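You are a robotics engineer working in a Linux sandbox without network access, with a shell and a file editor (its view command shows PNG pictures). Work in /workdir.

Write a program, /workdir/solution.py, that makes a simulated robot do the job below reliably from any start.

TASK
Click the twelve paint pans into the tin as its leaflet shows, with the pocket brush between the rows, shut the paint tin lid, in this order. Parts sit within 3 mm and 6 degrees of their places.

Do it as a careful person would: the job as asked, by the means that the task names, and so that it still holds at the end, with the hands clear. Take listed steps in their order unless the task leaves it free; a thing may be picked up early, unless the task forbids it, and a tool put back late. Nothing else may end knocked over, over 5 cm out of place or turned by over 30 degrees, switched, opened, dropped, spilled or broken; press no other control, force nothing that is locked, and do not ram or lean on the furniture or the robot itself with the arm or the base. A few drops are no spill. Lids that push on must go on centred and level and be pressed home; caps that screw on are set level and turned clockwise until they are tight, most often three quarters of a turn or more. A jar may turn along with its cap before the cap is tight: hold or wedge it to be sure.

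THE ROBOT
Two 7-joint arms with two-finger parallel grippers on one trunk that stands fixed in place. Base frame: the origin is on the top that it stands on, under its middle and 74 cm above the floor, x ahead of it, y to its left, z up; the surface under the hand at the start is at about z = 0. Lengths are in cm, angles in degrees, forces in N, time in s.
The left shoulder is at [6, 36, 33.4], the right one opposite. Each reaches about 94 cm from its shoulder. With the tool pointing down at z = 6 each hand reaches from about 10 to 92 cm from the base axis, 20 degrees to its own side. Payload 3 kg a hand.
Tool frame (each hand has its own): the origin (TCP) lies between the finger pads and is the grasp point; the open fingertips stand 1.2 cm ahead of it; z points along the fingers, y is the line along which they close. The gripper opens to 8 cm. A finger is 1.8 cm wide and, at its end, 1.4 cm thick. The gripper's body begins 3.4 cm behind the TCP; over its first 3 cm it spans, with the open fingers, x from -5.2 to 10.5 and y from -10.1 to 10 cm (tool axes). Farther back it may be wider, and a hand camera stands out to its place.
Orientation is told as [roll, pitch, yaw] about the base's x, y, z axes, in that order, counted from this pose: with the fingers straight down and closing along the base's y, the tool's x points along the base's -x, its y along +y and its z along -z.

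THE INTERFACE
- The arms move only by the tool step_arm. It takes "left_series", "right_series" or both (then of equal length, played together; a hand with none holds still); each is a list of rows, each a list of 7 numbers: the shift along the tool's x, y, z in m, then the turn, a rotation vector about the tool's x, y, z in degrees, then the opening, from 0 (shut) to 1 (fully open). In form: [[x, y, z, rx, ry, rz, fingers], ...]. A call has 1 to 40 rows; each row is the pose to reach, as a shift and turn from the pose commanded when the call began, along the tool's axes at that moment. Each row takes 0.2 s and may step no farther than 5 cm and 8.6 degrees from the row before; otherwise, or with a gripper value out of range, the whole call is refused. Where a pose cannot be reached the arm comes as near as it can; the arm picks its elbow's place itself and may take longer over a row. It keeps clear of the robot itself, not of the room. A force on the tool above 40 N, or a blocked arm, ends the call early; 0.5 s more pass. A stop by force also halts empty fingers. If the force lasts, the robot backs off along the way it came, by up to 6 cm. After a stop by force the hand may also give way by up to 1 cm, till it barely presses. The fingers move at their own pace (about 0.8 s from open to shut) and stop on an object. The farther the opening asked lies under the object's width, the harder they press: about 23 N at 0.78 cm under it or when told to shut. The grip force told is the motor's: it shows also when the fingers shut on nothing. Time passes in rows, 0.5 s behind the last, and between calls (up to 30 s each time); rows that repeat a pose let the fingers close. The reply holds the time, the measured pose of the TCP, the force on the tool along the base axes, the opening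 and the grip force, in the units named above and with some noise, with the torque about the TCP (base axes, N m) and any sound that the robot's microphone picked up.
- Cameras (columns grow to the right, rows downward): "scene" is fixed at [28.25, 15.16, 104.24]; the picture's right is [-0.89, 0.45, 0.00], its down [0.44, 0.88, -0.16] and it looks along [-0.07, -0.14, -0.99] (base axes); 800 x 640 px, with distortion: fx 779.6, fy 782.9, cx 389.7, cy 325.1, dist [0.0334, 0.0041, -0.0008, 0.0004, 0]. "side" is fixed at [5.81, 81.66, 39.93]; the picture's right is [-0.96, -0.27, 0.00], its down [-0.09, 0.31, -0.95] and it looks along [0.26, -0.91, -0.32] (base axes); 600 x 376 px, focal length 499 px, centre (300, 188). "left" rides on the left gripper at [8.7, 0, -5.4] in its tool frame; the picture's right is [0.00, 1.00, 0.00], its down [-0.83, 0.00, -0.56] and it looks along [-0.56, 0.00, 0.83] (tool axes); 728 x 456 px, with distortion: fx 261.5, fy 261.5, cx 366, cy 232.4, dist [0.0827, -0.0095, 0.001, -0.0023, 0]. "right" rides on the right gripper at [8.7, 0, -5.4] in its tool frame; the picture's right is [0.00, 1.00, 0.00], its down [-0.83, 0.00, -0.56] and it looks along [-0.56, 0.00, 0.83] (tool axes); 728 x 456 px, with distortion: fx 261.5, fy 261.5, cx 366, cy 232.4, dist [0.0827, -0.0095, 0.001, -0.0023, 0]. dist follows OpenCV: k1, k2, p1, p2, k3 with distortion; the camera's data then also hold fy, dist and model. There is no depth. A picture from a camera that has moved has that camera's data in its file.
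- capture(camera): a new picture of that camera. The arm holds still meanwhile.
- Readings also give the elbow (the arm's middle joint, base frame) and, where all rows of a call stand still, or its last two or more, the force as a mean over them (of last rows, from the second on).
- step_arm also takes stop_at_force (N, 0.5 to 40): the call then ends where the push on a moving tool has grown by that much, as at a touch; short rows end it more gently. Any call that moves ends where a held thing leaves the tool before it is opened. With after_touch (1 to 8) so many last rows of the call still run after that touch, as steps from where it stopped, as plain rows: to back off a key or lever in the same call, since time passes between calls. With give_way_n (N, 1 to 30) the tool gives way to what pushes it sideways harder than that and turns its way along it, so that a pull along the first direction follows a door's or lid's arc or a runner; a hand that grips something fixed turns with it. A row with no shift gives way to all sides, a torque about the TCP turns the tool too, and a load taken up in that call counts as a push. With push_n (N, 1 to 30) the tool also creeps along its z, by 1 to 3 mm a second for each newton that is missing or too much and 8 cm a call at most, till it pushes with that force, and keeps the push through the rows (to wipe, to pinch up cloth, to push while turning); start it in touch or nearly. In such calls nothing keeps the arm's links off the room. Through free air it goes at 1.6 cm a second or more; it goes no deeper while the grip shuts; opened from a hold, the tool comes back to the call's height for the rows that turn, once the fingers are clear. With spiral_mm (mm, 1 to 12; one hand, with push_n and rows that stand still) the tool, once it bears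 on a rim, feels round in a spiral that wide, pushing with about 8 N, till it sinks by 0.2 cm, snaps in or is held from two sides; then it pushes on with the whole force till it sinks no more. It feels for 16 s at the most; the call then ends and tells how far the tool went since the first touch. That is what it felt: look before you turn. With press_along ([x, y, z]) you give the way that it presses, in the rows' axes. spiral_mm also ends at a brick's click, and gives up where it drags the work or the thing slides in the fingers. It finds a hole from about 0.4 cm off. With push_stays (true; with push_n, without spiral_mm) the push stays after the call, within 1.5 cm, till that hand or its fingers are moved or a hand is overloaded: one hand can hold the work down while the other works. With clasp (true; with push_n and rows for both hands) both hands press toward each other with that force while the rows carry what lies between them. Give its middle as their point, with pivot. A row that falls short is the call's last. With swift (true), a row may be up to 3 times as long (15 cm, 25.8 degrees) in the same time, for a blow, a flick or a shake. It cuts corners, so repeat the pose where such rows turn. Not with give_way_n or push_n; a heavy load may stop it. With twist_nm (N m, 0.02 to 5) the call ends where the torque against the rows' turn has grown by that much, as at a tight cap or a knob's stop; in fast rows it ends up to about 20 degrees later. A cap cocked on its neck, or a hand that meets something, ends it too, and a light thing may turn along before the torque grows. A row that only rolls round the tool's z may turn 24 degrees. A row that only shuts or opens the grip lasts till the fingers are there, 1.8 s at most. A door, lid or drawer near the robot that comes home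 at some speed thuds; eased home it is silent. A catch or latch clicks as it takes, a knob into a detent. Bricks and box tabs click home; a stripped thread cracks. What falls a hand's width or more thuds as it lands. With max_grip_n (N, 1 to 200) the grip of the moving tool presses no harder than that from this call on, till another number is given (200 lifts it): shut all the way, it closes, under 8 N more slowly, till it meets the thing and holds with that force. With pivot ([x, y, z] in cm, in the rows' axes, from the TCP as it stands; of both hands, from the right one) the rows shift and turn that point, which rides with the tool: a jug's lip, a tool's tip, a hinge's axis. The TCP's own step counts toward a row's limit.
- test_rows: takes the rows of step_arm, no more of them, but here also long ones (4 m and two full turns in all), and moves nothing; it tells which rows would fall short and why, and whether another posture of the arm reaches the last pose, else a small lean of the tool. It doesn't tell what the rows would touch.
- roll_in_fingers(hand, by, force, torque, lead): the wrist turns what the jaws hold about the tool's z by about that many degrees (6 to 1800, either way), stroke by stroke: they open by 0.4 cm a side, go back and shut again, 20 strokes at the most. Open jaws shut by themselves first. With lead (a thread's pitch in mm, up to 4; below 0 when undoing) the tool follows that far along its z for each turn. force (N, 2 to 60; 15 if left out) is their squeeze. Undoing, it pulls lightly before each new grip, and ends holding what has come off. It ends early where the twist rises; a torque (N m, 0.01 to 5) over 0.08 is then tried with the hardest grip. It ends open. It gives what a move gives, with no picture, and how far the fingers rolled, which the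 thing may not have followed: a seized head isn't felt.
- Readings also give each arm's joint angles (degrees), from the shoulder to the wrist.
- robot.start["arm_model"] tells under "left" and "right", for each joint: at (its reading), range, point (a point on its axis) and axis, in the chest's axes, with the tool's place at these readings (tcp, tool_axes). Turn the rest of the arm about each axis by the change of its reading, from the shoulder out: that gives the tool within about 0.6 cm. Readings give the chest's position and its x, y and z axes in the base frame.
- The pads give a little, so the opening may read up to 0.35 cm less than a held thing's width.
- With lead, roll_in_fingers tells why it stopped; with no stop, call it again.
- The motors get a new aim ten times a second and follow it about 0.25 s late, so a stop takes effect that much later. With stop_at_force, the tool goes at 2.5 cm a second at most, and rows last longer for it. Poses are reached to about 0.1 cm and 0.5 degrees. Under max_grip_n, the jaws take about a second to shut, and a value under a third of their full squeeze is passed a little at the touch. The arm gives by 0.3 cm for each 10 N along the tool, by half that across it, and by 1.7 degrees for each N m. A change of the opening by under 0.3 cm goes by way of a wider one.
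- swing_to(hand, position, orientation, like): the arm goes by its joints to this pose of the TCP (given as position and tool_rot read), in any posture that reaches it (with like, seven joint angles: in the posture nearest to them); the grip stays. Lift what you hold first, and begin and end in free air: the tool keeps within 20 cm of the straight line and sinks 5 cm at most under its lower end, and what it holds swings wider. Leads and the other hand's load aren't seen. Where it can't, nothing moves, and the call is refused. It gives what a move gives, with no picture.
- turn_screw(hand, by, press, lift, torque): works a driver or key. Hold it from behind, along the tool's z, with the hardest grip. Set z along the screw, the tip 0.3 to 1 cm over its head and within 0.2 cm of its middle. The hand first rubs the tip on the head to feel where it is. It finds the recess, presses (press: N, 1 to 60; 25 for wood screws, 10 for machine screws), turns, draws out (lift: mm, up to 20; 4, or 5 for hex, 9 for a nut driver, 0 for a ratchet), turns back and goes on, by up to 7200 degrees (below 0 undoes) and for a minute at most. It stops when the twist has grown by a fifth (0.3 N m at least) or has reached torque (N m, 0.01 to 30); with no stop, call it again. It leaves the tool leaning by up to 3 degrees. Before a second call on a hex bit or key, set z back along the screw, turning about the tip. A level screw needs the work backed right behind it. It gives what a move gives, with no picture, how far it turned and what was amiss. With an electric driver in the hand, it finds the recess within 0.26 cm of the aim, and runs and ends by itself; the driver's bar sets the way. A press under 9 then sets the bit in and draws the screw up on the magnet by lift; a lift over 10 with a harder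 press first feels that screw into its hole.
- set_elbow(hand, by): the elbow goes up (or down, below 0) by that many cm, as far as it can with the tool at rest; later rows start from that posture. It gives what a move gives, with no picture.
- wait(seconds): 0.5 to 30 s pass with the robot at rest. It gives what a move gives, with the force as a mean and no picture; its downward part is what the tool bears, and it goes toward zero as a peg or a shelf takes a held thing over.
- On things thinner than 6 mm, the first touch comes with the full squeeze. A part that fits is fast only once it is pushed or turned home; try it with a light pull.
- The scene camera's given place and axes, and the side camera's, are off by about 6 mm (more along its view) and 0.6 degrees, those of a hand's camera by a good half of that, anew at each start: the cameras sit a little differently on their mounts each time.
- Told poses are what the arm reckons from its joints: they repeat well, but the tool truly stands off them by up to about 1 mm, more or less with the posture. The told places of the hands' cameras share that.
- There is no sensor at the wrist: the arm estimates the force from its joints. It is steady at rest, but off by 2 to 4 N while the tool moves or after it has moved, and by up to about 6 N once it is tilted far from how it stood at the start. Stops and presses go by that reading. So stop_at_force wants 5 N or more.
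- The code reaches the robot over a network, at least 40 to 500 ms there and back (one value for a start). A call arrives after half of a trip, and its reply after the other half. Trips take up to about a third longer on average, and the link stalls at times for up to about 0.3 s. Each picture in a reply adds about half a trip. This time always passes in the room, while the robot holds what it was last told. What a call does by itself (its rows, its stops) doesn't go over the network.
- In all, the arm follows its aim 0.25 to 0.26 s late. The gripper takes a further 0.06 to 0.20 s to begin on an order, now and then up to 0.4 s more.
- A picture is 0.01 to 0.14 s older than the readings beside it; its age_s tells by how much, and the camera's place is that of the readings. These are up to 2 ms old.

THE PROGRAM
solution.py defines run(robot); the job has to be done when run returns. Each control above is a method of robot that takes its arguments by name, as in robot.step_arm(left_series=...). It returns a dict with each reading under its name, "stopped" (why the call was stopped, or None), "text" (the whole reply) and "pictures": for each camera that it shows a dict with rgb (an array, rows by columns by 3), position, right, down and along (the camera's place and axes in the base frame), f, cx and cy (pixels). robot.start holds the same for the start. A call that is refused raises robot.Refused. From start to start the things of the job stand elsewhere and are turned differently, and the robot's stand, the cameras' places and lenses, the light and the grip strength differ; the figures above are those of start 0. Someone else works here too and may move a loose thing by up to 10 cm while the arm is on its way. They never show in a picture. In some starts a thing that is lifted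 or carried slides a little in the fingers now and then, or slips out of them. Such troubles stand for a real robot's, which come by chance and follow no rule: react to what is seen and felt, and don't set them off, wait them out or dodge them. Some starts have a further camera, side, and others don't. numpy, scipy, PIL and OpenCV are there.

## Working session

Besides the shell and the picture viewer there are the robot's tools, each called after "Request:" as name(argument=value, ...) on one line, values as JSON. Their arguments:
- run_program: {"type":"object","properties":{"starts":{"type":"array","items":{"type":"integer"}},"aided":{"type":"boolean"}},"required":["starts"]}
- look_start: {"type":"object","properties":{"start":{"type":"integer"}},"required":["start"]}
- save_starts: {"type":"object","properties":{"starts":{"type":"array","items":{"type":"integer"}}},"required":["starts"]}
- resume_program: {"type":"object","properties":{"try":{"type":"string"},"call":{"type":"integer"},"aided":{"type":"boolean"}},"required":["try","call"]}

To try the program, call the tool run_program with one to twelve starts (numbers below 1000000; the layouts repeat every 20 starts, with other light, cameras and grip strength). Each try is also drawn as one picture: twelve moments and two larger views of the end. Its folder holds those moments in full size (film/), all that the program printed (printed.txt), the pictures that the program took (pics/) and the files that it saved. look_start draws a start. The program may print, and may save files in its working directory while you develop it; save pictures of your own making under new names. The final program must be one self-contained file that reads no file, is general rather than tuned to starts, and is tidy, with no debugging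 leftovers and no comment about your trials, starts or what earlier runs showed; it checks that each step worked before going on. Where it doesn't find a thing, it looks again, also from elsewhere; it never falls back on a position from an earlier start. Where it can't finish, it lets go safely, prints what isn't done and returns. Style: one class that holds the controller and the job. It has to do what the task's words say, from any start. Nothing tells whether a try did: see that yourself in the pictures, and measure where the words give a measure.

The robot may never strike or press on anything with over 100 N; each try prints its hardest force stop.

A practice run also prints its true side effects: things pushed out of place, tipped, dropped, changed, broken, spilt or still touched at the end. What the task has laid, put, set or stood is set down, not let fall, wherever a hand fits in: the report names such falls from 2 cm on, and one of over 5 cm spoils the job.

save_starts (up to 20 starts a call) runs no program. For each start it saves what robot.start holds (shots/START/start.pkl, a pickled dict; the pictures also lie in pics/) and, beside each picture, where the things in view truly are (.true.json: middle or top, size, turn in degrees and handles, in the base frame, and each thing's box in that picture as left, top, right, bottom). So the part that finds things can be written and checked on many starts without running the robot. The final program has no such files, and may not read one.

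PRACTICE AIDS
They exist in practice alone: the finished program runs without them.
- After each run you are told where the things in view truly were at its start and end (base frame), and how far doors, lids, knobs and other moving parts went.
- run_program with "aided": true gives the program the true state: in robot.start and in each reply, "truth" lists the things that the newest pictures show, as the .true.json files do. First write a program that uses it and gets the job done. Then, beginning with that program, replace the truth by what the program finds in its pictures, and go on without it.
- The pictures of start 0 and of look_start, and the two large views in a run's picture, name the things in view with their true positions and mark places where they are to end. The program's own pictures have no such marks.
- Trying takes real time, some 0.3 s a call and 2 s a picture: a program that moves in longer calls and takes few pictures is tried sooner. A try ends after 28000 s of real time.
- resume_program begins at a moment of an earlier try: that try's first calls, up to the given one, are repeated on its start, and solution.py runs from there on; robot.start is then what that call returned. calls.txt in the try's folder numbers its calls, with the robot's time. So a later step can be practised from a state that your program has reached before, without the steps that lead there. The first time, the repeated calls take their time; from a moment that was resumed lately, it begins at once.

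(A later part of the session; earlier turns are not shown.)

Request:
run_program(starts=[3,16,9,2], aided=true)

```text
start 3: the program ran to its end; ended at 60 s after 30 calls; force stops 0; side effects: none; picture: runs/014_start3/film.png
truly, at the start (base frame, cm): pocket brush middle [35.5, -23.5, 1.3], turned -90.0 degrees; yellow paint pan middle [26.4, -16.3, 1.4], turned 99.0 degrees; orange paint pan middle [20.0, 16.0, 1.4], turned -92.0 degrees; red paint pan middle [19.4, -28.0, 1.4], turned 9.0 degrees; pink paint pan middle [28.0, 22.0, 1.4], turned -83.0 degrees; purple paint pan middle [20.0, 10.0, 1.4], turned -98.0 degrees; blue paint pan middle [28.0, -23.0, 1.4], turned -88.0 degrees; teal paint pan middle [28.0, 16.0, 1.4], turned -89.0 degrees; green paint pan middle [19.5, -15.1, 1.4], turned 31.0 degrees; beige paint pan middle [28.0, 10.0, 1.4], turned -95.0 degrees; brown paint pan middle [28.0, -29.0, 1.4], turned -82.0 degrees; grey paint pan middle [20.0, -23.0, 1.4], turned -91.0 degrees; black paint pan middle [18.4, 23.6, 1.4], turned -133.0 degrees; paint tin lid middle [35.3, -3.5, 6.3], turned to 125.0 degrees (shut 0.0, open 125.0); paint tin leaflet middle [57.7, -2.9, 13.3], turned -91.0 degrees; paint tin drawing board middle [30.0, -3.5, 0.7], turned -90.0 degrees
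truly, at the end (base frame, cm): pocket brush middle [35.5, -23.5, 1.3], turned -90.0 degrees; yellow paint pan middle [26.4, -16.3, 1.4], turned 99.0 degrees; orange paint pan middle [20.0, 16.0, 1.4], turned -92.0 degrees; red paint pan middle [19.4, -28.0, 1.4], turned 9.0 degrees; pink paint pan middle [28.0, 22.0, 1.4], turned -83.0 degrees; purple paint pan middle [20.0, 10.0, 1.4], turned -98.0 degrees; blue paint pan middle [28.0, -23.0, 1.4], turned -88.0 degrees; teal paint pan middle [28.0, 16.0, 1.4], turned -89.0 degrees; green paint pan middle [19.5, -15.1, 1.4], turned 31.0 degrees; beige paint pan middle [28.0, 10.0, 1.4], turned -95.0 degrees; brown paint pan middle [28.0, -29.0, 1.4], turned -82.0 degrees; grey paint pan middle [20.0, -23.0, 1.4], turned -91.0 degrees; black paint pan middle [18.4, 23.6, 1.4], turned -133.0 degrees; paint tin lid middle [35.3, -3.5, 6.3], turned to 125.0 degrees (shut 0.0, open 125.0)
truly, parts that move: paint tin lid turns from 0 (shut) to 125 (open) degrees: 125 at the start, 125 to 125 on the way, 125 at the end
park [44.09, 53.89, 25.99] [0.0, -0.1, 19.9] F [-2.3, -2.1, -1.6] w 7.99 head pan, tilt: [3.0, 65.4]
park [43.94, -54.05, 25.99] [0.2, 0.1, -20.0] F [1.0, -2.2, -2.0] w 7.99 head pan, tilt: [3.0, 65.4]
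leaf [38.0, -3.5, 27.03] [-0.2, -34.9, 0.1] F [0.8, -2.4, 0.2] w 7.99 head pan, tilt: [3.0, 65.4]
top [31.49, -3.52, 17.04] [0.1, 19.9, 0.0] F [0.0, 0.3, 0.1] w 7.99 head pan, tilt: [3.0, 65.4]
surv [30.54, -20.49, 14.97] [0.0, 20.0, -0.1] F [1.1, 0.2, 0.1] w 7.99 head pan, tilt: [3.0, 65.4]
c0 [27.49, -3.49, 7.98] [-0.1, 0.1, 0.1] F [1.2, -0.7, 0.0] w 7.99 head pan, tilt: [3.0, 65.4]
c90 [23.54, -5.52, 8.97] [-0.1, -0.1, -90.0] F [1.8, -1.4, -0.1] w 7.99 head pan, tilt: [3.0, 65.4]
c180 [23.56, -3.51, 9.03] [0.2, 0.0, -179.9] F [-0.1, -0.2, -0.3] w 7.99 head pan, tilt: [3.0, 65.4]
park [44.02, 54.06, 25.98] [0.1, -0.1, 20.1] F [-2.0, 0.0, -1.5] w 7.99 head pan, tilt: [3.0, 65.4]
leaf [38.04, -3.45, 27.03] [-0.2, -35.1, 0.1] F [4.5, -0.3, -0.8] w 7.99 head pan, tilt: [3.0, 65.4]
top [31.55, -3.51, 17.01] [-0.1, 20.2, 0.1] F [0.7, -3.3, 1.7] w 7.99 head pan, tilt: [3.0, 65.4]
surv [30.55, 13.54, 14.97] [-0.2, 20.1, 0.0] F [0.0, -1.6, 2.6] w 7.99 head pan, tilt: [3.0, 65.4]
c0 [27.54, -3.5, 8.01] [-0.1, -0.1, -0.1] F [2.6, -1.7, 0.5] w 7.99 head pan, tilt: [3.0, 65.4]
c90 [23.58, -1.46, 9.03] [-0.1, 0.1, 89.8] F [-0.6, -1.8, -0.6] w 7.99 head pan, tilt: [3.0, 65.4]
c180 [23.55, -3.49, 8.97] [-0.1, 0.0, 179.9] F [0.6, -1.9, -0.6] w 7.99 head pan, tilt: [3.0, 65.4]
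park [43.97, -54.06, 25.95] [0.2, 0.2, -19.9] F [1.6, 0.0, 0.9] w 7.99 head pan, tilt: [3.0, 65.4]

start 16: the program ran to its end; ended at 67 s after 30 calls; force stops 0; side effects: none; picture: runs/014_start16/film.png
truly, at the start (base frame, cm): pocket brush middle [40.5, -33.5, 1.3], turned -90.0 degrees; yellow paint pan middle [33.0, -27.0, 1.4], turned -94.0 degrees; orange paint pan middle [25.0, 6.0, 1.4], turned -92.0 degrees; red paint pan middle [26.8, -39.9, 1.4], turned -152.0 degrees; pink paint pan middle [32.6, 10.4, 1.4], turned 152.0 degrees; purple paint pan middle [25.0, 0.0, 1.4], turned -98.0 degrees; blue paint pan middle [33.0, -33.0, 1.4], turned -88.0 degrees; teal paint pan middle [33.0, 6.0, 1.4], turned -89.0 degrees; green paint pan middle [25.0, -27.0, 1.4], turned -97.0 degrees; beige paint pan middle [33.0, 0.0, 1.4], turned -95.0 degrees; brown paint pan middle [33.0, -39.0, 1.4], turned -82.0 degrees; grey paint pan middle [25.0, -33.0, 1.4], turned -91.0 degrees; black paint pan middle [25.0, 12.0, 1.4], turned -86.0 degrees; paint tin lid middle [40.3, -13.5, 6.3], turned to 125.0 degrees (shut 0.0, open 125.0); paint tin leaflet middle [62.8, -6.8, 13.3], turned -90.0 degrees; paint tin drawing board middle [35.0, -13.5, 0.7], turned -90.0 degrees
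truly, at the end (base frame, cm): pocket brush middle [40.5, -33.5, 1.3], turned -90.0 degrees; yellow paint pan middle [33.0, -27.0, 1.4], turned -94.0 degrees; orange paint pan middle [25.0, 6.0, 1.4], turned -92.0 degrees; red paint pan middle [26.8, -39.9, 1.4], turned -152.0 degrees; pink paint pan middle [32.6, 10.4, 1.4], turned 152.0 degrees; purple paint pan middle [25.0, 0.0, 1.4], turned -98.0 degrees; blue paint pan middle [33.0, -33.0, 1.4], turned -88.0 degrees; teal paint pan middle [33.0, 6.0, 1.4], turned -89.0 degrees; green paint pan middle [25.0, -27.0, 1.4], turned -97.0 degrees; beige paint pan middle [33.0, 0.0, 1.4], turned -95.0 degrees; brown paint pan middle [33.0, -39.0, 1.4], turned -82.0 degrees; grey paint pan middle [25.0, -33.0, 1.4], turned -91.0 degrees; black paint pan middle [25.0, 12.0, 1.4], turned -86.0 degrees; paint tin lid middle [40.3, -13.5, 6.3], turned to 125.0 degrees (shut 0.0, open 125.0); door lever middle [77.2, 61.2, 28.1], turned to -0.0 degrees (shut 0.0, open 40.0)
truly, parts that move: paint tin lid turns from 0 (shut) to 125 (open) degrees: 125 at the start, 125 to 125 on the way, 125 at the end; door lever turns from 0 (shut) to 40 (open) degrees: -0 at the start, -0 to -0 on the way, -0 at the end
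park [44.05, 53.88, 26.01] [0.0, -0.2, 19.7] F [-1.0, 3.4, 1.5] w 8.01
park [43.96, -54.01, 26.02] [0.3, 0.1, -19.9] F [-0.3, 0.6, 1.1] w 8.01
leaf [38.0, -13.6, 27.03] [0.1, -35.0, 0.0] F [1.2, -1.3, 2.2] w 8.01
top [36.51, -13.46, 16.97] [0.0, 20.0, 0.0] F [-0.5, 3.0, -0.5] w 8.01
surv [35.47, -30.47, 14.95] [0.0, 20.0, 0.0] F [-0.3, 2.1, -0.5] w 8.01
c0 [32.47, -13.44, 8.04] [0.0, 0.1, -0.1] F [-1.2, 2.4, 0.7] w 8.01
c90 [28.48, -15.48, 8.94] [-0.1, -0.2, -90.2] F [-0.4, 0.7, 0.5] w 8.01
c180 [28.53, -13.53, 9.03] [0.1, 0.1, -180.0] F [-1.2, 0.1, 1.1] w 8.01
park [44.08, 53.89, 26.01] [0.0, -0.2, 20.0] F [-0.6, 2.1, 0.4] w 8.01
leaf [38.0, -13.45, 27.0] [0.0, -35.1, -0.3] F [-0.9, -2.1, 2.6] w 8.01
top [36.58, -13.51, 17.0] [-0.1, 20.1, -0.1] F [-0.1, 0.3, 0.1] w 8.01
surv [35.51, 3.54, 14.99] [-0.2, 20.1, -0.1] F [-2.1, 0.0, 2.0] w 8.01
c0 [32.57, -13.55, 8.05] [-0.1, -0.1, -0.1] F [0.1, 0.0, 0.9] w 8.01
c90 [28.57, -11.49, 8.97] [0.0, 0.1, 90.2] F [-1.2, -0.7, 1.3] w 8.01
c180 [28.51, -13.5, 9.06] [-0.2, 0.0, -179.9] F [-0.7, 0.7, 0.5] w 8.01
park [43.99, -54.07, 26.07] [0.0, 0.1, -20.1] F [-1.0, -2.0, 1.2] w 8.01

start 9: the program ran to its end; ended at 60 s after 30 calls; force stops 0; side effects: none; picture: runs/014_start9/film.png
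truly, at the start (base frame, cm): pocket brush middle [35.5, -18.5, 1.3], turned -90.0 degrees; yellow paint pan middle [28.0, -12.0, 1.4], turned -94.0 degrees; orange paint pan middle [18.0, 22.6, 1.4], turned 76.0 degrees; red paint pan middle [20.0, -24.0, 1.4], turned -85.0 degrees; pink paint pan middle [28.0, 27.0, 1.4], turned -83.0 degrees; purple paint pan middle [20.0, 15.0, 1.4], turned -98.0 degrees; blue paint pan middle [26.1, -17.5, 1.4], turned 46.0 degrees; teal paint pan middle [28.0, 21.0, 1.4], turned -89.0 degrees; green paint pan middle [20.0, -12.0, 1.4], turned -97.0 degrees; beige paint pan middle [28.0, 15.0, 1.4], turned -95.0 degrees; brown paint pan middle [28.0, -24.0, 1.4], turned -82.0 degrees; grey paint pan middle [20.0, -18.0, 1.4], turned -91.0 degrees; black paint pan middle [20.0, 27.0, 1.4], turned -86.0 degrees; paint tin lid middle [35.3, 1.5, 6.3], turned to 125.0 degrees (shut 0.0, open 125.0); paint tin leaflet middle [57.3, -2.2, 13.3], turned -91.0 degrees
truly, at the end (base frame, cm): pocket brush middle [35.5, -18.5, 1.3], turned -90.0 degrees; yellow paint pan middle [28.0, -12.0, 1.4], turned -94.0 degrees; orange paint pan middle [18.0, 22.6, 1.4], turned 76.0 degrees; red paint pan middle [20.0, -24.0, 1.4], turned -85.0 degrees; pink paint pan middle [28.0, 27.0, 1.4], turned -83.0 degrees; purple paint pan middle [20.0, 15.0, 1.4], turned -98.0 degrees; blue paint pan middle [26.1, -17.5, 1.4], turned 46.0 degrees; teal paint pan middle [28.0, 21.0, 1.4], turned -89.0 degrees; green paint pan middle [20.0, -12.0, 1.4], turned -97.0 degrees; beige paint pan middle [28.0, 15.0, 1.4], turned -95.0 degrees; brown paint pan middle [28.0, -24.0, 1.4], turned -82.0 degrees; grey paint pan middle [20.0, -18.0, 1.4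], turned -91.0 degrees; black paint pan middle [20.0, 27.0, 1.4], turned -86.0 degrees; paint tin lid middle [35.3, 1.5, 6.3], turned to 125.0 degrees (shut 0.0, open 125.0); door lever middle [72.2, 76.1, 28.1], turned to -0.0 degrees (shut 0.0, open 40.0)
truly, parts that move: paint tin lid turns from 0 (shut) to 125 (open) degrees: 125 at the start, 125 to 125 on the way, 125 at the end; door lever turns from 0 (shut) to 40 (open) degrees: -0 at the start, -0 to -0 on the way, -0 at the end
park [44.01, 54.05, 26.02] [-0.2, -0.1, 19.8] F [0.4, -1.5, -0.1] w 8.01
park [44.05, -54.09, 26.01] [0.0, 0.0, -20.0] F [-0.2, -0.2, -0.2] w 8.01
leaf [38.01, 1.5, 27.06] [0.0, -34.9, -0.1] F [-0.3, 0.4, 0.3] w 8.01
top [31.51, 1.49, 17.1] [-0.2, 20.2, -0.3] F [-0.2, -2.9, 0.1] w 8.01
surv [30.53, -15.48, 14.98] [-0.1, 20.1, -0.3] F [-1.4, -0.4, 0.3] w 8.01
c0 [27.51, 1.49, 7.99] [0.1, -0.2, 0.1] F [-1.3, 0.2, 1.2] w 8.01
c90 [23.48, -0.41, 8.96] [0.0, 0.0, -90.2] F [-0.1, -0.3, -0.1] w 8.01
c180 [23.5, 1.55, 9.05] [0.0, 0.0, -180.0] F [-1.2, -1.1, 0.4] w 8.01
park [43.95, 54.05, 25.97] [0.1, 0.1, 20.0] F [-0.6, -0.5, 1.2] w 8.01
leaf [37.99, 1.52, 26.95] [-0.2, -35.2, 0.0] F [0.9, 0.6, 3.3] w 8.01
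top [31.55, 1.47, 17.03] [0.3, 20.0, 0.1] F [-0.4, 0.0, 0.7] w 8.01
surv [30.55, 18.5, 14.95] [-0.1, 20.0, -0.1] F [-0.6, -0.9, -1.4] w 8.01
c0 [27.52, 1.47, 7.99] [-0.2, 0.2, -0.2] F [0.7, -0.1, -0.2] w 8.01
c90 [23.48, 3.54, 9.02] [-0.2, 0.0, 89.9] F [-0.1, 0.0, 1.3] w 8.01
c180 [23.5, 1.55, 8.98] [-0.1, 0.2, 180.0] F [-0.5, 0.5, 0.3] w 8.01
park [43.95, -54.05, 25.98] [-0.2, 0.1, -20.1] F [-0.1, -0.2, -0.8] w 8.01

start 2: the program ran to its end; ended at 67 s after 30 calls; force stops 0; side effects: none; picture: runs/014_start2/film.png
truly, at the start (base frame, cm): pocket brush middle [42.0, -25.1, 1.3], turned -22.0 degrees; yellow paint pan middle [34.8, -16.7, 1.4], turned -179.0 degrees; orange paint pan middle [25.0, 16.0, 1.4], turned -92.0 degrees; red paint pan middle [25.2, -27.8, 1.4], turned 88.0 degrees; pink paint pan middle [33.0, 22.0, 1.4], turned -83.0 degrees; purple paint pan middle [25.7, 8.2, 1.4], turned -154.0 degrees; blue paint pan middle [33.0, -23.0, 1.4], turned -88.0 degrees; teal paint pan middle [33.0, 16.0, 1.4], turned -89.0 degrees; green paint pan middle [25.0, -17.0, 1.4], turned -97.0 degrees; beige paint pan middle [33.0, 10.0, 1.4], turned -95.0 degrees; brown paint pan middle [33.0, -29.0, 1.4], turned -82.0 degrees; grey paint pan middle [25.0, -23.0, 1.4], turned -91.0 degrees; black paint pan middle [25.7, 20.8, 1.4], turned -56.0 degrees; paint tin lid middle [40.3, -3.5, 6.3], turned to 125.0 degrees (shut 0.0, open 125.0); paint tin leaflet middle [62.5, -1.1, 13.3], turned -93.0 degrees
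truly, at the end (base frame, cm): pocket brush middle [42.0, -25.1, 1.3], turned -22.0 degrees; yellow paint pan middle [34.8, -16.7, 1.4], turned -179.0 degrees; orange paint pan middle [25.0, 16.0, 1.4], turned -92.0 degrees; red paint pan middle [25.2, -27.8, 1.4], turned 88.0 degrees; pink paint pan middle [33.0, 22.0, 1.4], turned -83.0 degrees; purple paint pan middle [25.7, 8.2, 1.4], turned -154.0 degrees; blue paint pan middle [33.0, -23.0, 1.4], turned -88.0 degrees; teal paint pan middle [33.0, 16.0, 1.4], turned -89.0 degrees; green paint pan middle [25.0, -17.0, 1.4], turned -97.0 degrees; beige paint pan middle [33.0, 10.0, 1.4], turned -95.0 degrees; brown paint pan middle [33.0, -29.0, 1.4], turned -82.0 degrees; grey paint pan middle [25.0, -23.0, 1.4], turned -91.0 degrees; black paint pan middle [25.7, 20.8, 1.4], turned -56.0 degrees; paint tin lid middle [40.3, -3.5, 6.3], turned to 125.0 degrees (shut 0.0, open 125.0)
truly, parts that move: paint tin lid turns from 0 (shut) to 125 (open) degrees: 125 at the start, 125 to 125 on the way, 125 at the end
park [43.99, 54.0, 26.02] [-0.1, -0.1, 20.0] F [-0.1, -2.0, -1.9] w 8.0
park [43.89, -54.04, 25.96] [0.2, 0.0, -19.9] F [0.6, -1.2, -0.1] w 8.0
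leaf [37.92, -3.55, 27.04] [-0.3, -35.0, 0.2] F [-1.0, -0.5, 0.6] w 8.0
top [36.5, -3.53, 17.04] [0.0, 20.1, -0.2] F [-0.7, -1.9, -0.6] w 8.0
surv [35.48, -20.5, 14.99] [0.1, 20.1, -0.2] F [0.4, -0.7, -0.7] w 8.0
c0 [32.48, -3.53, 8.02] [0.1, 0.0, -0.1] F [-0.5, -1.6, 1.4] w 8.0
c90 [28.5, -5.5, 9.01] [-0.1, -0.1, -90.2] F [-0.5, -2.1, -1.0] w 8.0
c180 [28.5, -3.49, 9.03] [0.2, 0.0, 179.8] F [0.2, -1.9, -0.9] w 8.0
park [44.04, 53.95, 26.0] [0.0, 0.0, 20.0] F [-0.7, -2.8, 1.0] w 8.0
leaf [37.92, -3.46, 26.99] [-0.1, -35.1, 0.0] F [-1.3, 0.7, -0.2] w 8.0
top [36.49, -3.48, 17.04] [-0.1, 19.9, -0.1] F [1.9, -1.5, -1.3] w 8.0
surv [35.47, 13.51, 14.93] [-0.2, 19.9, -0.1] F [0.8, -1.1, -3.3] w 8.0
c0 [32.5, -3.47, 7.98] [0.0, 0.1, -0.1] F [-0.7, 0.2, -0.1] w 8.0
c90 [28.5, -1.51, 9.01] [-0.2, 0.1, 89.9] F [-0.6, 0.5, -0.3] w 8.0
c180 [28.44, -3.53, 9.04] [-0.2, 0.2, -179.9] F [0.7, 0.2, -0.3] w 8.0
park [43.97, -53.93, 26.01] [0.1, 0.2, -19.8] F [-0.4, -0.2, 0.2] w 8.0
```

```bash
cd /workdir; ls; ls dev runs; cat dev/base.py; cat dev/vis.py; cat dev/mont.py; cat dev/e11.py
```

```text
dev
pics
runs
shots
solution.py
start0
dev:
base.py
e1.py
e10.py
e11.py
e2.py
e3.py
e4.py
e5.py
e6.py
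e7.py
e8.py
e9.py
mont.py
vis.py

runs:
002_start0
003_start0
004_start0
005_start0
006_start0
007_start0
008_start0
009_start0
010_start0
011_start0
012_start0
013_start0
014_start16
014_start2
014_start3
014_start9
import numpy as np, cv2, pickle, time
from scipy.spatial.transform import Rotation as Rot
R0=np.diag([-1.,1,-1])
def rot(roll=0,pitch=0,yaw=0): return Rot.from_euler('xyz',[roll,pitch,yaw],degrees=True).as_matrix()@R0
class Ctl:
    def __init__(s,robot):
        s.r=robot; s.last=robot.start; s.grip={h:min(1,robot.start[h+'_grip_width']/8) for h in('left','right')}; s.shots=[]
        s.cmd={h:s.pose(h) for h in('left','right')}
    def pose(s,h): return np.array(s.last[h+'_position'],float), rot(*s.last[h+'_tool_rot'])
    def rows(s,h,way,step=4.0,turn=8.0,hold=0):
        p0,Q0=s.cmd[h]; p,Q,g=p0,Q0,s.grip[h]; rows=[]
        for w in way:
            p1=p if w[0] is None else np.array(w[0],float); Q1=Q if w[1] is None else w[1]; g=g if len(w)<3 or w[2] is None else w[2]
            st=w[3] if len(w)>3 else step
            rv=Rot.from_matrix(Q.T@Q1).as_rotvec()
            n=max(1,int(np.ceil(max(np.linalg.norm(p1-p)/st,np.degrees(np.linalg.norm(rv))/turn))))
            for k in range(1,n+1):
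                pk=p+(p1-p)*k/n; Qk=Q@Rot.from_rotvec(rv*k/n).as_matrix()
                rows.append([*(Q0.T@(pk-p0)/100),*Rot.from_matrix(Q0.T@Qk).as_rotvec(degrees=True),g])
            p,Q=p1,Q1
        rows+= [rows[-1]]*hold
        s.grip[h]=g; s.cmd[h]=(p,Q)
        return [[float(x) for x in r] for r in rows]
    def go(s,h,*way,step=4.0,turn=8.0,hold=0,tag=None,**kw):
        rows=s.rows(h,way,step,turn,hold)
        s.last=r=s.r.step_arm(**{h+'_series':rows},**kw)
        if r['stopped'] or 'push_n' in kw or 'out of reach' in r['text']: s.cmd[h]=s.pose(h)
        if tag is not None or 'heard' in r['text'] or r['stopped']: s.say(h,tag)
        return r
    def say(s,h,tag=''):
        r=s.last
        extra=[l for l in r['text'].split('\n') if not l.startswith(('left_','right_','t:','chest','left joints','right joints','stops so'))]
        print(tag,r[h+'_position'],r[h+'_tool_rot'],'F',r[h+'_force'],'w',r[h+'_grip_width'],*extra)
    def shot(s,cam,tag=''):
        r=s.r.capture(camera=cam)
        if r['text']!='taken': print('capture:',r['text'])
        d=dict(r['pictures'][cam]); d['cam']=cam; d['tag']=tag; d['read']={k:v for k,v in s.last.items() if k not in('pictures','arm_model')}; d['truth']=r.get('truth')
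        s.shots.append(d); return r
    def save(s): pickle.dump(s.shots,open('shots.pkl','wb'))
    def truth(s,name,cam=None):
        r=s.shot(cam) if cam else s.last
        for t in r['truth']:
            if t['name'].startswith(name): return t
    def tell(s,name,cam):
        t=s.truth(name,cam); print('   ',name,t and {k:t[k] for k in ('centre','yaw','tilt','foot_top_z','now') if k in t})
import numpy as np,cv2,pickle
def project(p,P):
    Q=(np.asarray(P,float)-p['position'])@np.array([p['right'],p['down'],p['along']]).T
    x,y=Q[...,0]/Q[...,2],Q[...,1]/Q[...,2]
    k1,k2,p1,p2,k3=p.get('dist',np.zeros(5)); r=x*x+y*y; s=1+r*(k1+r*(k2+r*k3))
    return np.stack([p['f']*(x*s+2*p1*x*y+p2*(r+2*x*x))+p['cx'],p.get('fy',p['f'])*(y*s+p1*(r+2*y*y)+2*p2*x*y)+p['cy']],-1)
def rect(p,c,z,hx,hy,s):
    u,v=np.meshgrid(np.arange(int(2*hy*s)),np.arange(int(2*hx*s)))
    P=np.stack([c[0]+hx-v/s,c[1]+hy-u/s,z+0*u],-1)
    uv=project(p,P).astype(np.float32)
    return cv2.remap(p['rgb'][:,:,::-1].copy(),uv[...,0],uv[...,1],cv2.INTER_CUBIC)
import sys,cv2,numpy as np
out,cols,sc=sys.argv[1],int(sys.argv[2]),float(sys.argv[3])
ims=[cv2.imread(f) for f in sys.argv[4:]]
ims=[cv2.resize(i,None,fx=sc,fy=sc,interpolation=cv2.INTER_CUBIC if sc>1 else cv2.INTER_AREA) for i in ims]
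for i,f in zip(ims,sys.argv[4:]): cv2.putText(i,f.split('/')[-1],(5,15),0,.5,(0,255,255),1)
H=max(i.shape[0] for i in ims);W=max(i.shape[1] for i in ims)
ims=[cv2.copyMakeBorder(i,0,H-i.shape[0],0,W-i.shape[1],0) for i in ims]
while len(ims)%cols: ims.append(ims[0]*0)
cv2.imwrite(out,np.vstack([np.hstack(ims[k:k+cols]) for k in range(0,len(ims),cols)]))
def run(robot):
    c=Ctl(robot)
    T={t['name']:t for t in robot.start['truth']}
    tx,ty=T['paint tin lid']['pivot'][0]-5.8,T['paint tin lid']['pivot'][1]
    for h,s in (('left',1),('right',-1)):
        p=c.pose(h)[0]
        c.go(h,([p[0],p[1],min(p[2],29)],None),([46,p[1],29],None),([44,s*54,26],rot(0,0,s*20)),tag='park')
    c.shot('scene','scene');c.shot('right','park')
    for h,s in (('left',1),('right',-1)):
        c.go(h,([44,s*20,27],rot()),([38,ty,27],rot(0,-35,0)),hold=1,tag='leaf'); c.shot(h,'leaf')
        c.go(h,([tx+6,ty,17],rot(0,20,0)),hold=1,tag='top'); c.shot(h,'top')
        c.go(h,([tx+5,ty-s*17,15],rot(0,20,0)),hold=1,tag='surv'); c.shot(h,'surv')
        c.go(h,([tx+2,ty,14],rot()),([tx+2,ty,8],rot()),hold=1,tag='c0'); c.shot(h,'c0')
        c.go(h,([tx-2,ty-s*2,9],rot()),([tx-2,ty-s*2,9],rot(0,0,-s*90)),hold=1,tag='c90'); c.shot(h,'c90')
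        c.go(h,([tx-2,ty,9],rot(0,0,-s*180)),hold=1,tag='c180'); c.shot(h,'c180')
        c.go(h,([tx,ty,16],rot(0,0,-s*90)),([40,s*20,26],rot()),([44,s*54,26],rot(0,0,s*20)),tag='park')
    c.save()
```

```bash
cd /workdir; ls runs/014_start3 runs/014_start3/pics; mkdir -p /tmp/v; python dev/mont.py /tmp/v/a.png 2 1 $(ls runs/014_start3/pics/*.png | sed -n '1,100p' | grep -E 'left' | tail -6)
```

```text
runs/014_start3:
calls.txt
film
film.png
pics
printed.txt
shots.pkl
solution.py

runs/014_start3/pics:
000_left.json
000_left.png
000_right.json
000_right.png
000_scene.json
000_scene.png
000_side.json
000_side.png
004_scene.json
004_scene.png
005_right.json
005_right.png
008_left.json
008_left.png
010_left.json
010_left.png
012_left.json
012_left.png
015_left.json
015_left.png
017_left.json
017_left.png
020_left.json
020_left.png
024_right.json
024_right.png
027_right.json
027_right.png
029_right.json
029_right.png
031_right.json
031_right.png
034_right.json
034_right.png
036_right.json
036_right.png
```

View /tmp/v/a.png

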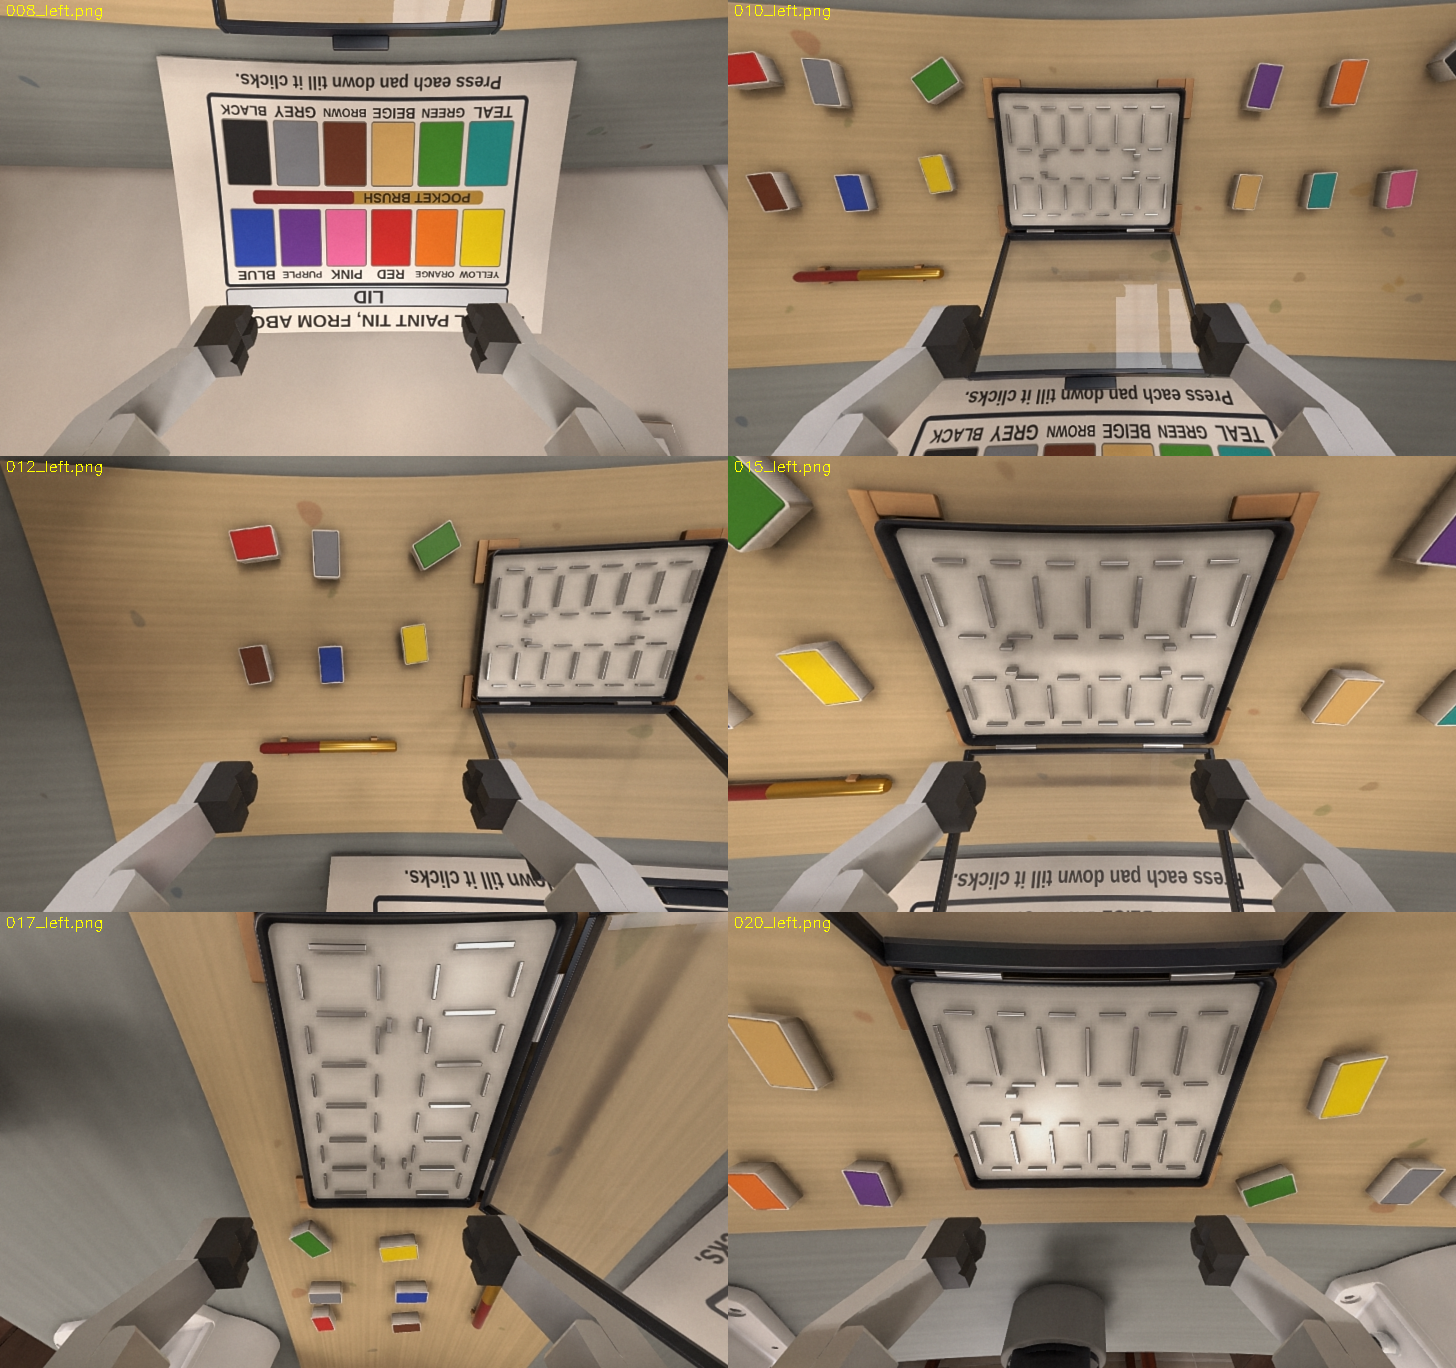

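```bash
cd /workdir; python - <<'E'
import pickle,cv2,numpy as np
ims=[]
for s in (16,9,2):
    S=pickle.load(open(f'runs/014_start{s}/shots.pkl','rb'))
    d={(p['cam'],p['tag']):p for p in S}
    ims.append(np.hstack([d[k]['rgb'][:,:,::-1] for k in (('right','leaf'),('right','top'),('right','c0'))]))
cv2.imwrite('/tmp/v/a.png',cv2.resize(np.vstack(ims),None,fx=.85,fy=.85,interpolation=cv2.INTER_AREA))
print([ (t['name']) for t in S[3]['truth']])
for t in S[3]['truth']:
    if 'tin' in t['name'] or 'brush' in t['name'] or 'leaf' in t['name']: print(t)
E
```

```text
['pocket brush', 'yellow paint pan', 'orange paint pan', 'red paint pan', 'pink paint pan', 'purple paint pan', 'blue paint pan', 'teal paint pan', 'green paint pan', 'beige paint pan', 'brown paint pan', 'grey paint pan', 'black paint pan', 'paint tin lid', 'paint tin drawing board', 'paint tin']
{'name': 'pocket brush', 'centre': [42.0, -25.1, 1.3], 'size': [12.0, 1.0, 1.0], 'yaw': -22.0, 'tilt': 0, 'foot_top_z': [0.8, 1.8]}
{'name': 'paint tin lid', 'centre': [40.3, -3.5, 6.3], 'handles': [[43.7, -3.5, 11.2]], 'moves': 'turns', 'axis': [0.0, 1.0, 0.0], 'pivot': [36.3, -3.5, 1.9], 'now': 125.0, 'shut_open': [0.0, 125.0]}
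{'name': 'paint tin drawing board', 'centre': [35.0, -3.5, 0.7], 'size': [80.0, 30.0, 1.3], 'yaw': -90.0, 'tilt': 0, 'foot_top_z': [0.0, 1.3]}
{'name': 'paint tin', 'centre': [30.5, -3.5, 1.4], 'size': [15.2, 11.4, 1.1], 'yaw': -90.0, 'tilt': 0, 'foot_top_z': [0.8, 1.9]}
```

View /tmp/v/a.png

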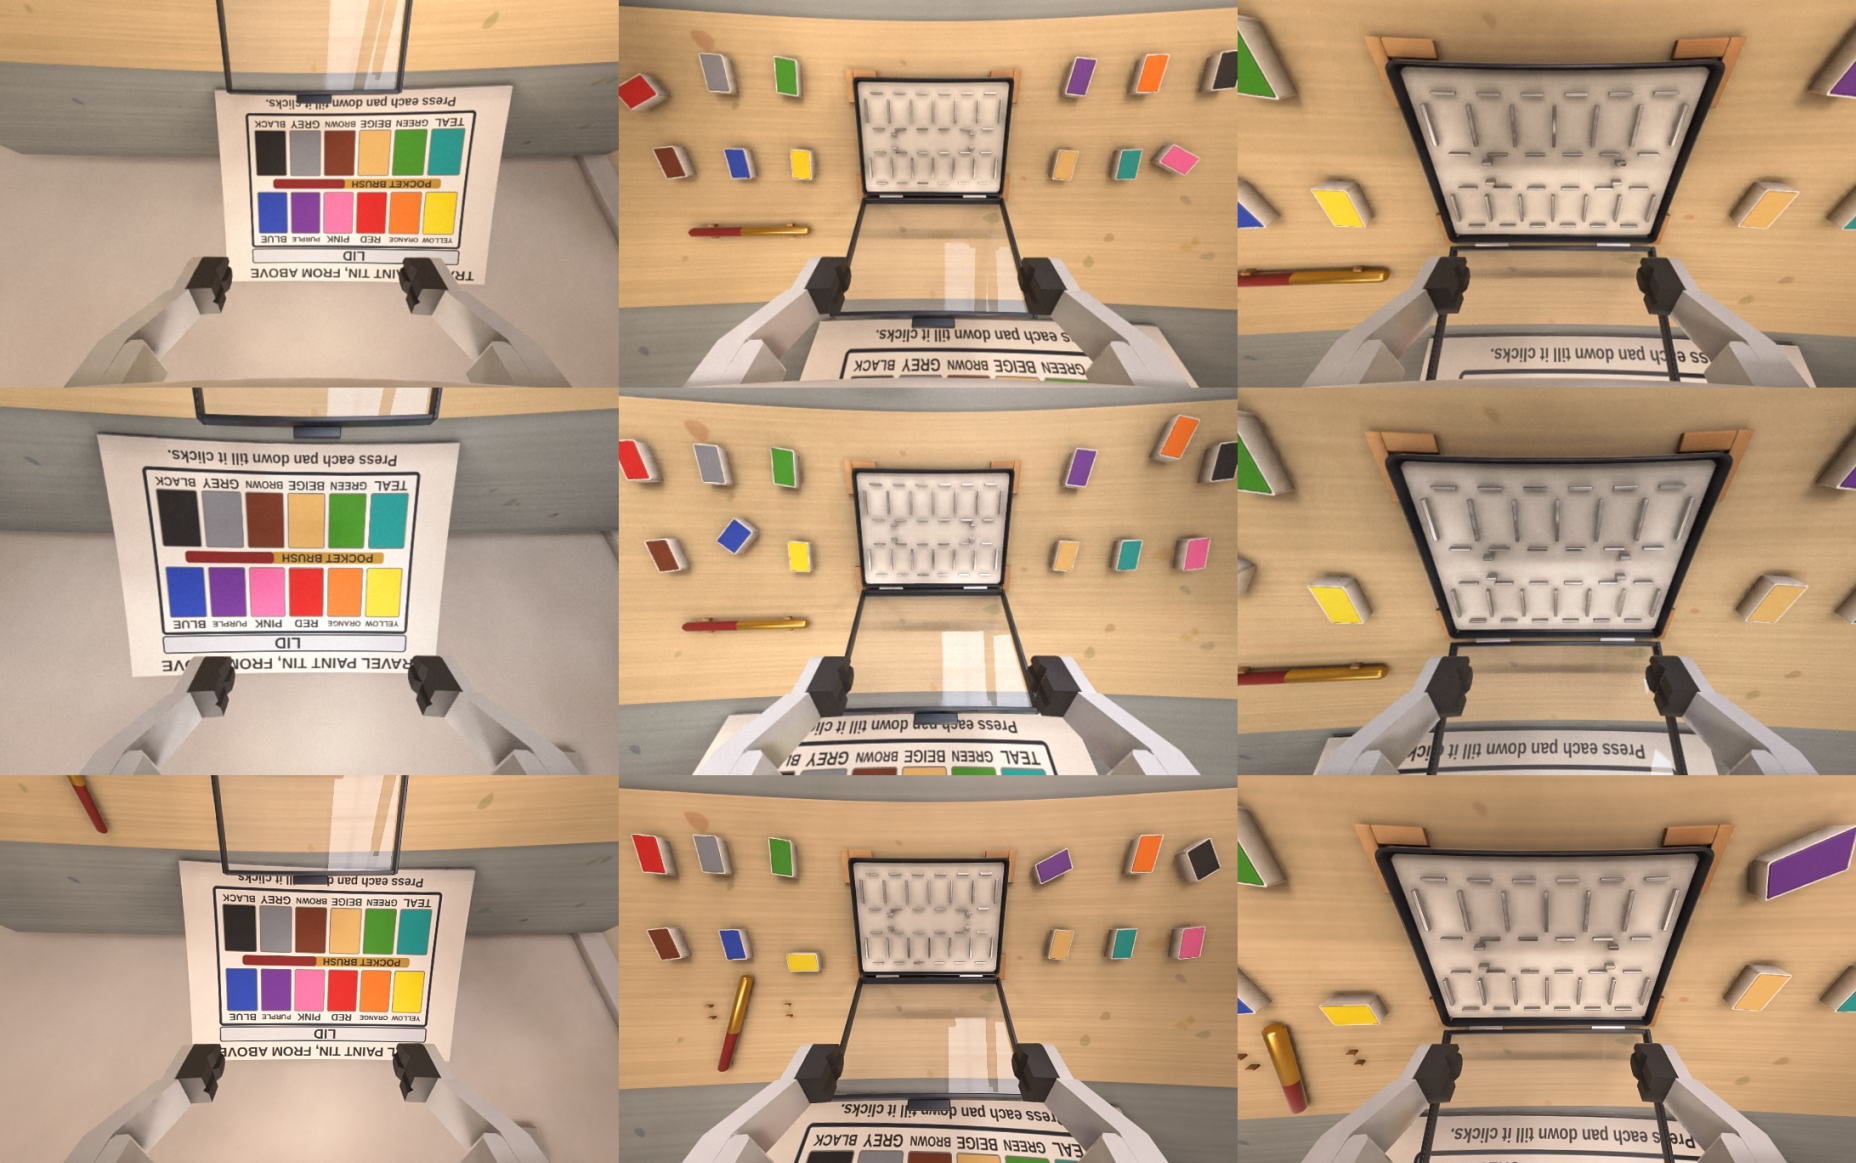

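```bash
cd /workdir; python - <<'E'
import pickle,cv2,numpy as np,glob
for f in sorted(glob.glob('runs/0*/shots.pkl')):
    S=pickle.load(open(f,'rb'))
    if '014' in f: continue
    print(f,[(i,p['cam'][0],p['tag'],round(p['read'][ (p['cam'] if p['cam'] in('left','right') else 'right')+'_position'][2],1),p['read'][(p['cam'] if p['cam'] in('left','right') else 'right')+'_grip_width']) for i,p in enumerate(S)])
E
```

```text
runs/002_start0/shots.pkl [(0, 'r', '', 20.0, 8.0), (1, 'r', '', 12.1, 8.0), (2, 'r', '', 6.0, 8.0), (3, 'r', '', 4.0, 8.0), (4, 'r', '', 13.9, 8.0), (5, 'r', '', 8.1, 8.0), (6, 's', '', 8.1, 8.0), (7, 's', '', 8.1, 8.0), (8, 'r', '', 8.0, 8.0), (9, 'r', '', 7.8, 8.0), (10, 's', '', 7.8, 8.0)]
runs/003_start0/shots.pkl [(0, 'r', '', 35.0, 8.0), (1, 'r', '', 35.0, 8.0), (2, 's', '', 35.0, 8.0)]
runs/004_start0/shots.pkl [(0, 'r', '', 2.6, 3.36), (1, 'r', '', 8.1, 1.79), (2, 'r', '', 3.8, 1.79), (3, 'r', '', 3.1, 1.79), (4, 'r', '', 7.8, 3.2), (5, 'r', '', 2.8, 3.39), (6, 'r', '', 7.9, 1.79), (7, 'r', '', 3.8, 1.79), (8, 'r', '', 3.5, 1.79), (9, 'r', '', 4.8, 0.0), (10, 'r', '', 5.1, 7.97)]
runs/005_start0/shots.pkl [(0, 'r', '', 5.0, 0.0), (1, 'r', '', 5.9, 0.0), (2, 'r', '', 4.9, 0.0), (3, 'r', '', 6.0, 0.0), (4, 'r', '', 6.0, 0.0), (5, 'r', '', 5.9, 0.0)]
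runs/006_start0/shots.pkl [(0, 'r', '', 3.6, 2.59), (1, 'r', '', 3.9, 1.79), (2, 'r', '', 3.8, 1.79), (3, 'r', '', 3.5, 2.59), (4, 'r', '', 5.0, 0.0), (5, 'r', '', 3.8, 1.79)]
runs/007_start0/shots.pkl [(0, 'r', '', 3.6, 2.59), (1, 'r', '', 4.9, 0.0), (2, 'r', '', 4.3, 1.79), (3, 'r', '', 3.1, 1.79), (4, 'r', '', 7.3, 2.59), (5, 'r', '', 5.9, 0.0), (6, 'r', '', 5.9, 0.0)]
runs/009_start0/shots.pkl [(0, 'r', '', 20.0, 8.0), (1, 'r', '', 3.6, 2.59), (2, 'r', '', 3.6, 2.59), (3, 'r', '', 3.6, 2.59), (4, 'r', '', 3.5, 2.59), (5, 'r', '', 4.9, 0.0), (6, 'r', '', 3.6, 2.59), (7, 'r', '', 3.6, 2.59), (8, 'r', '', 5.0, 0.0), (9, 'r', '', 3.6, 2.59), (10, 'r', '', 5.0, 0.0), (11, 'r', '', 3.6, 2.59), (12, 'r', '', 3.6, 2.62), (13, 'r', '', 3.6, 2.59), (14, 'r', '', 5.0, 0.0), (15, 'r', '', 3.6, 2.59), (16, 'r', '', 3.6, 2.59), (17, 'r', '', 4.9, 0.0), (18, 'r', '', 3.6, 2.59), (19, 'r', '', 3.6, 2.59), (20, 'r', '', 3.6, 2.59), (21, 'r', '', 5.0, 0.0), (22, 'r', '', 3.6, 2.59), (23, 'r', '', 5.0, 0.0), (24, 'r', '', 3.6, 2.59)]
runs/013_start0/shots.pkl [(0, 'r', '', 11.9, 2.78), (1, 'r', '', 2.3, 2.78), (2, 'r', '', 3.8, 0.9), (3, 'r', '', 3.8, 1.79), (4, 'r', '', 6.0, 0.0), (5, 'r', '', 7.9, 8.0), (6, 's', '', 11.1, 0.0), (7, 's', '', 12.0, 0.0), (8, 's', '', 12.9, 0.0), (9, 's', '', 13.3, 0.0), (10, 's', '', 13.4, 0.0), (11, 's', '', 13.3, 0.0), (12, 's', '', 12.4, 0.0), (13, 's', '', 10.9, 0.0), (14, 's', '', 8.9, 0.0), (15, 's', '', 6.5, 0.0), (16, 's', '', 5.4, 0.0), (17, 'r', '', 12.0, 8.0)]
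```

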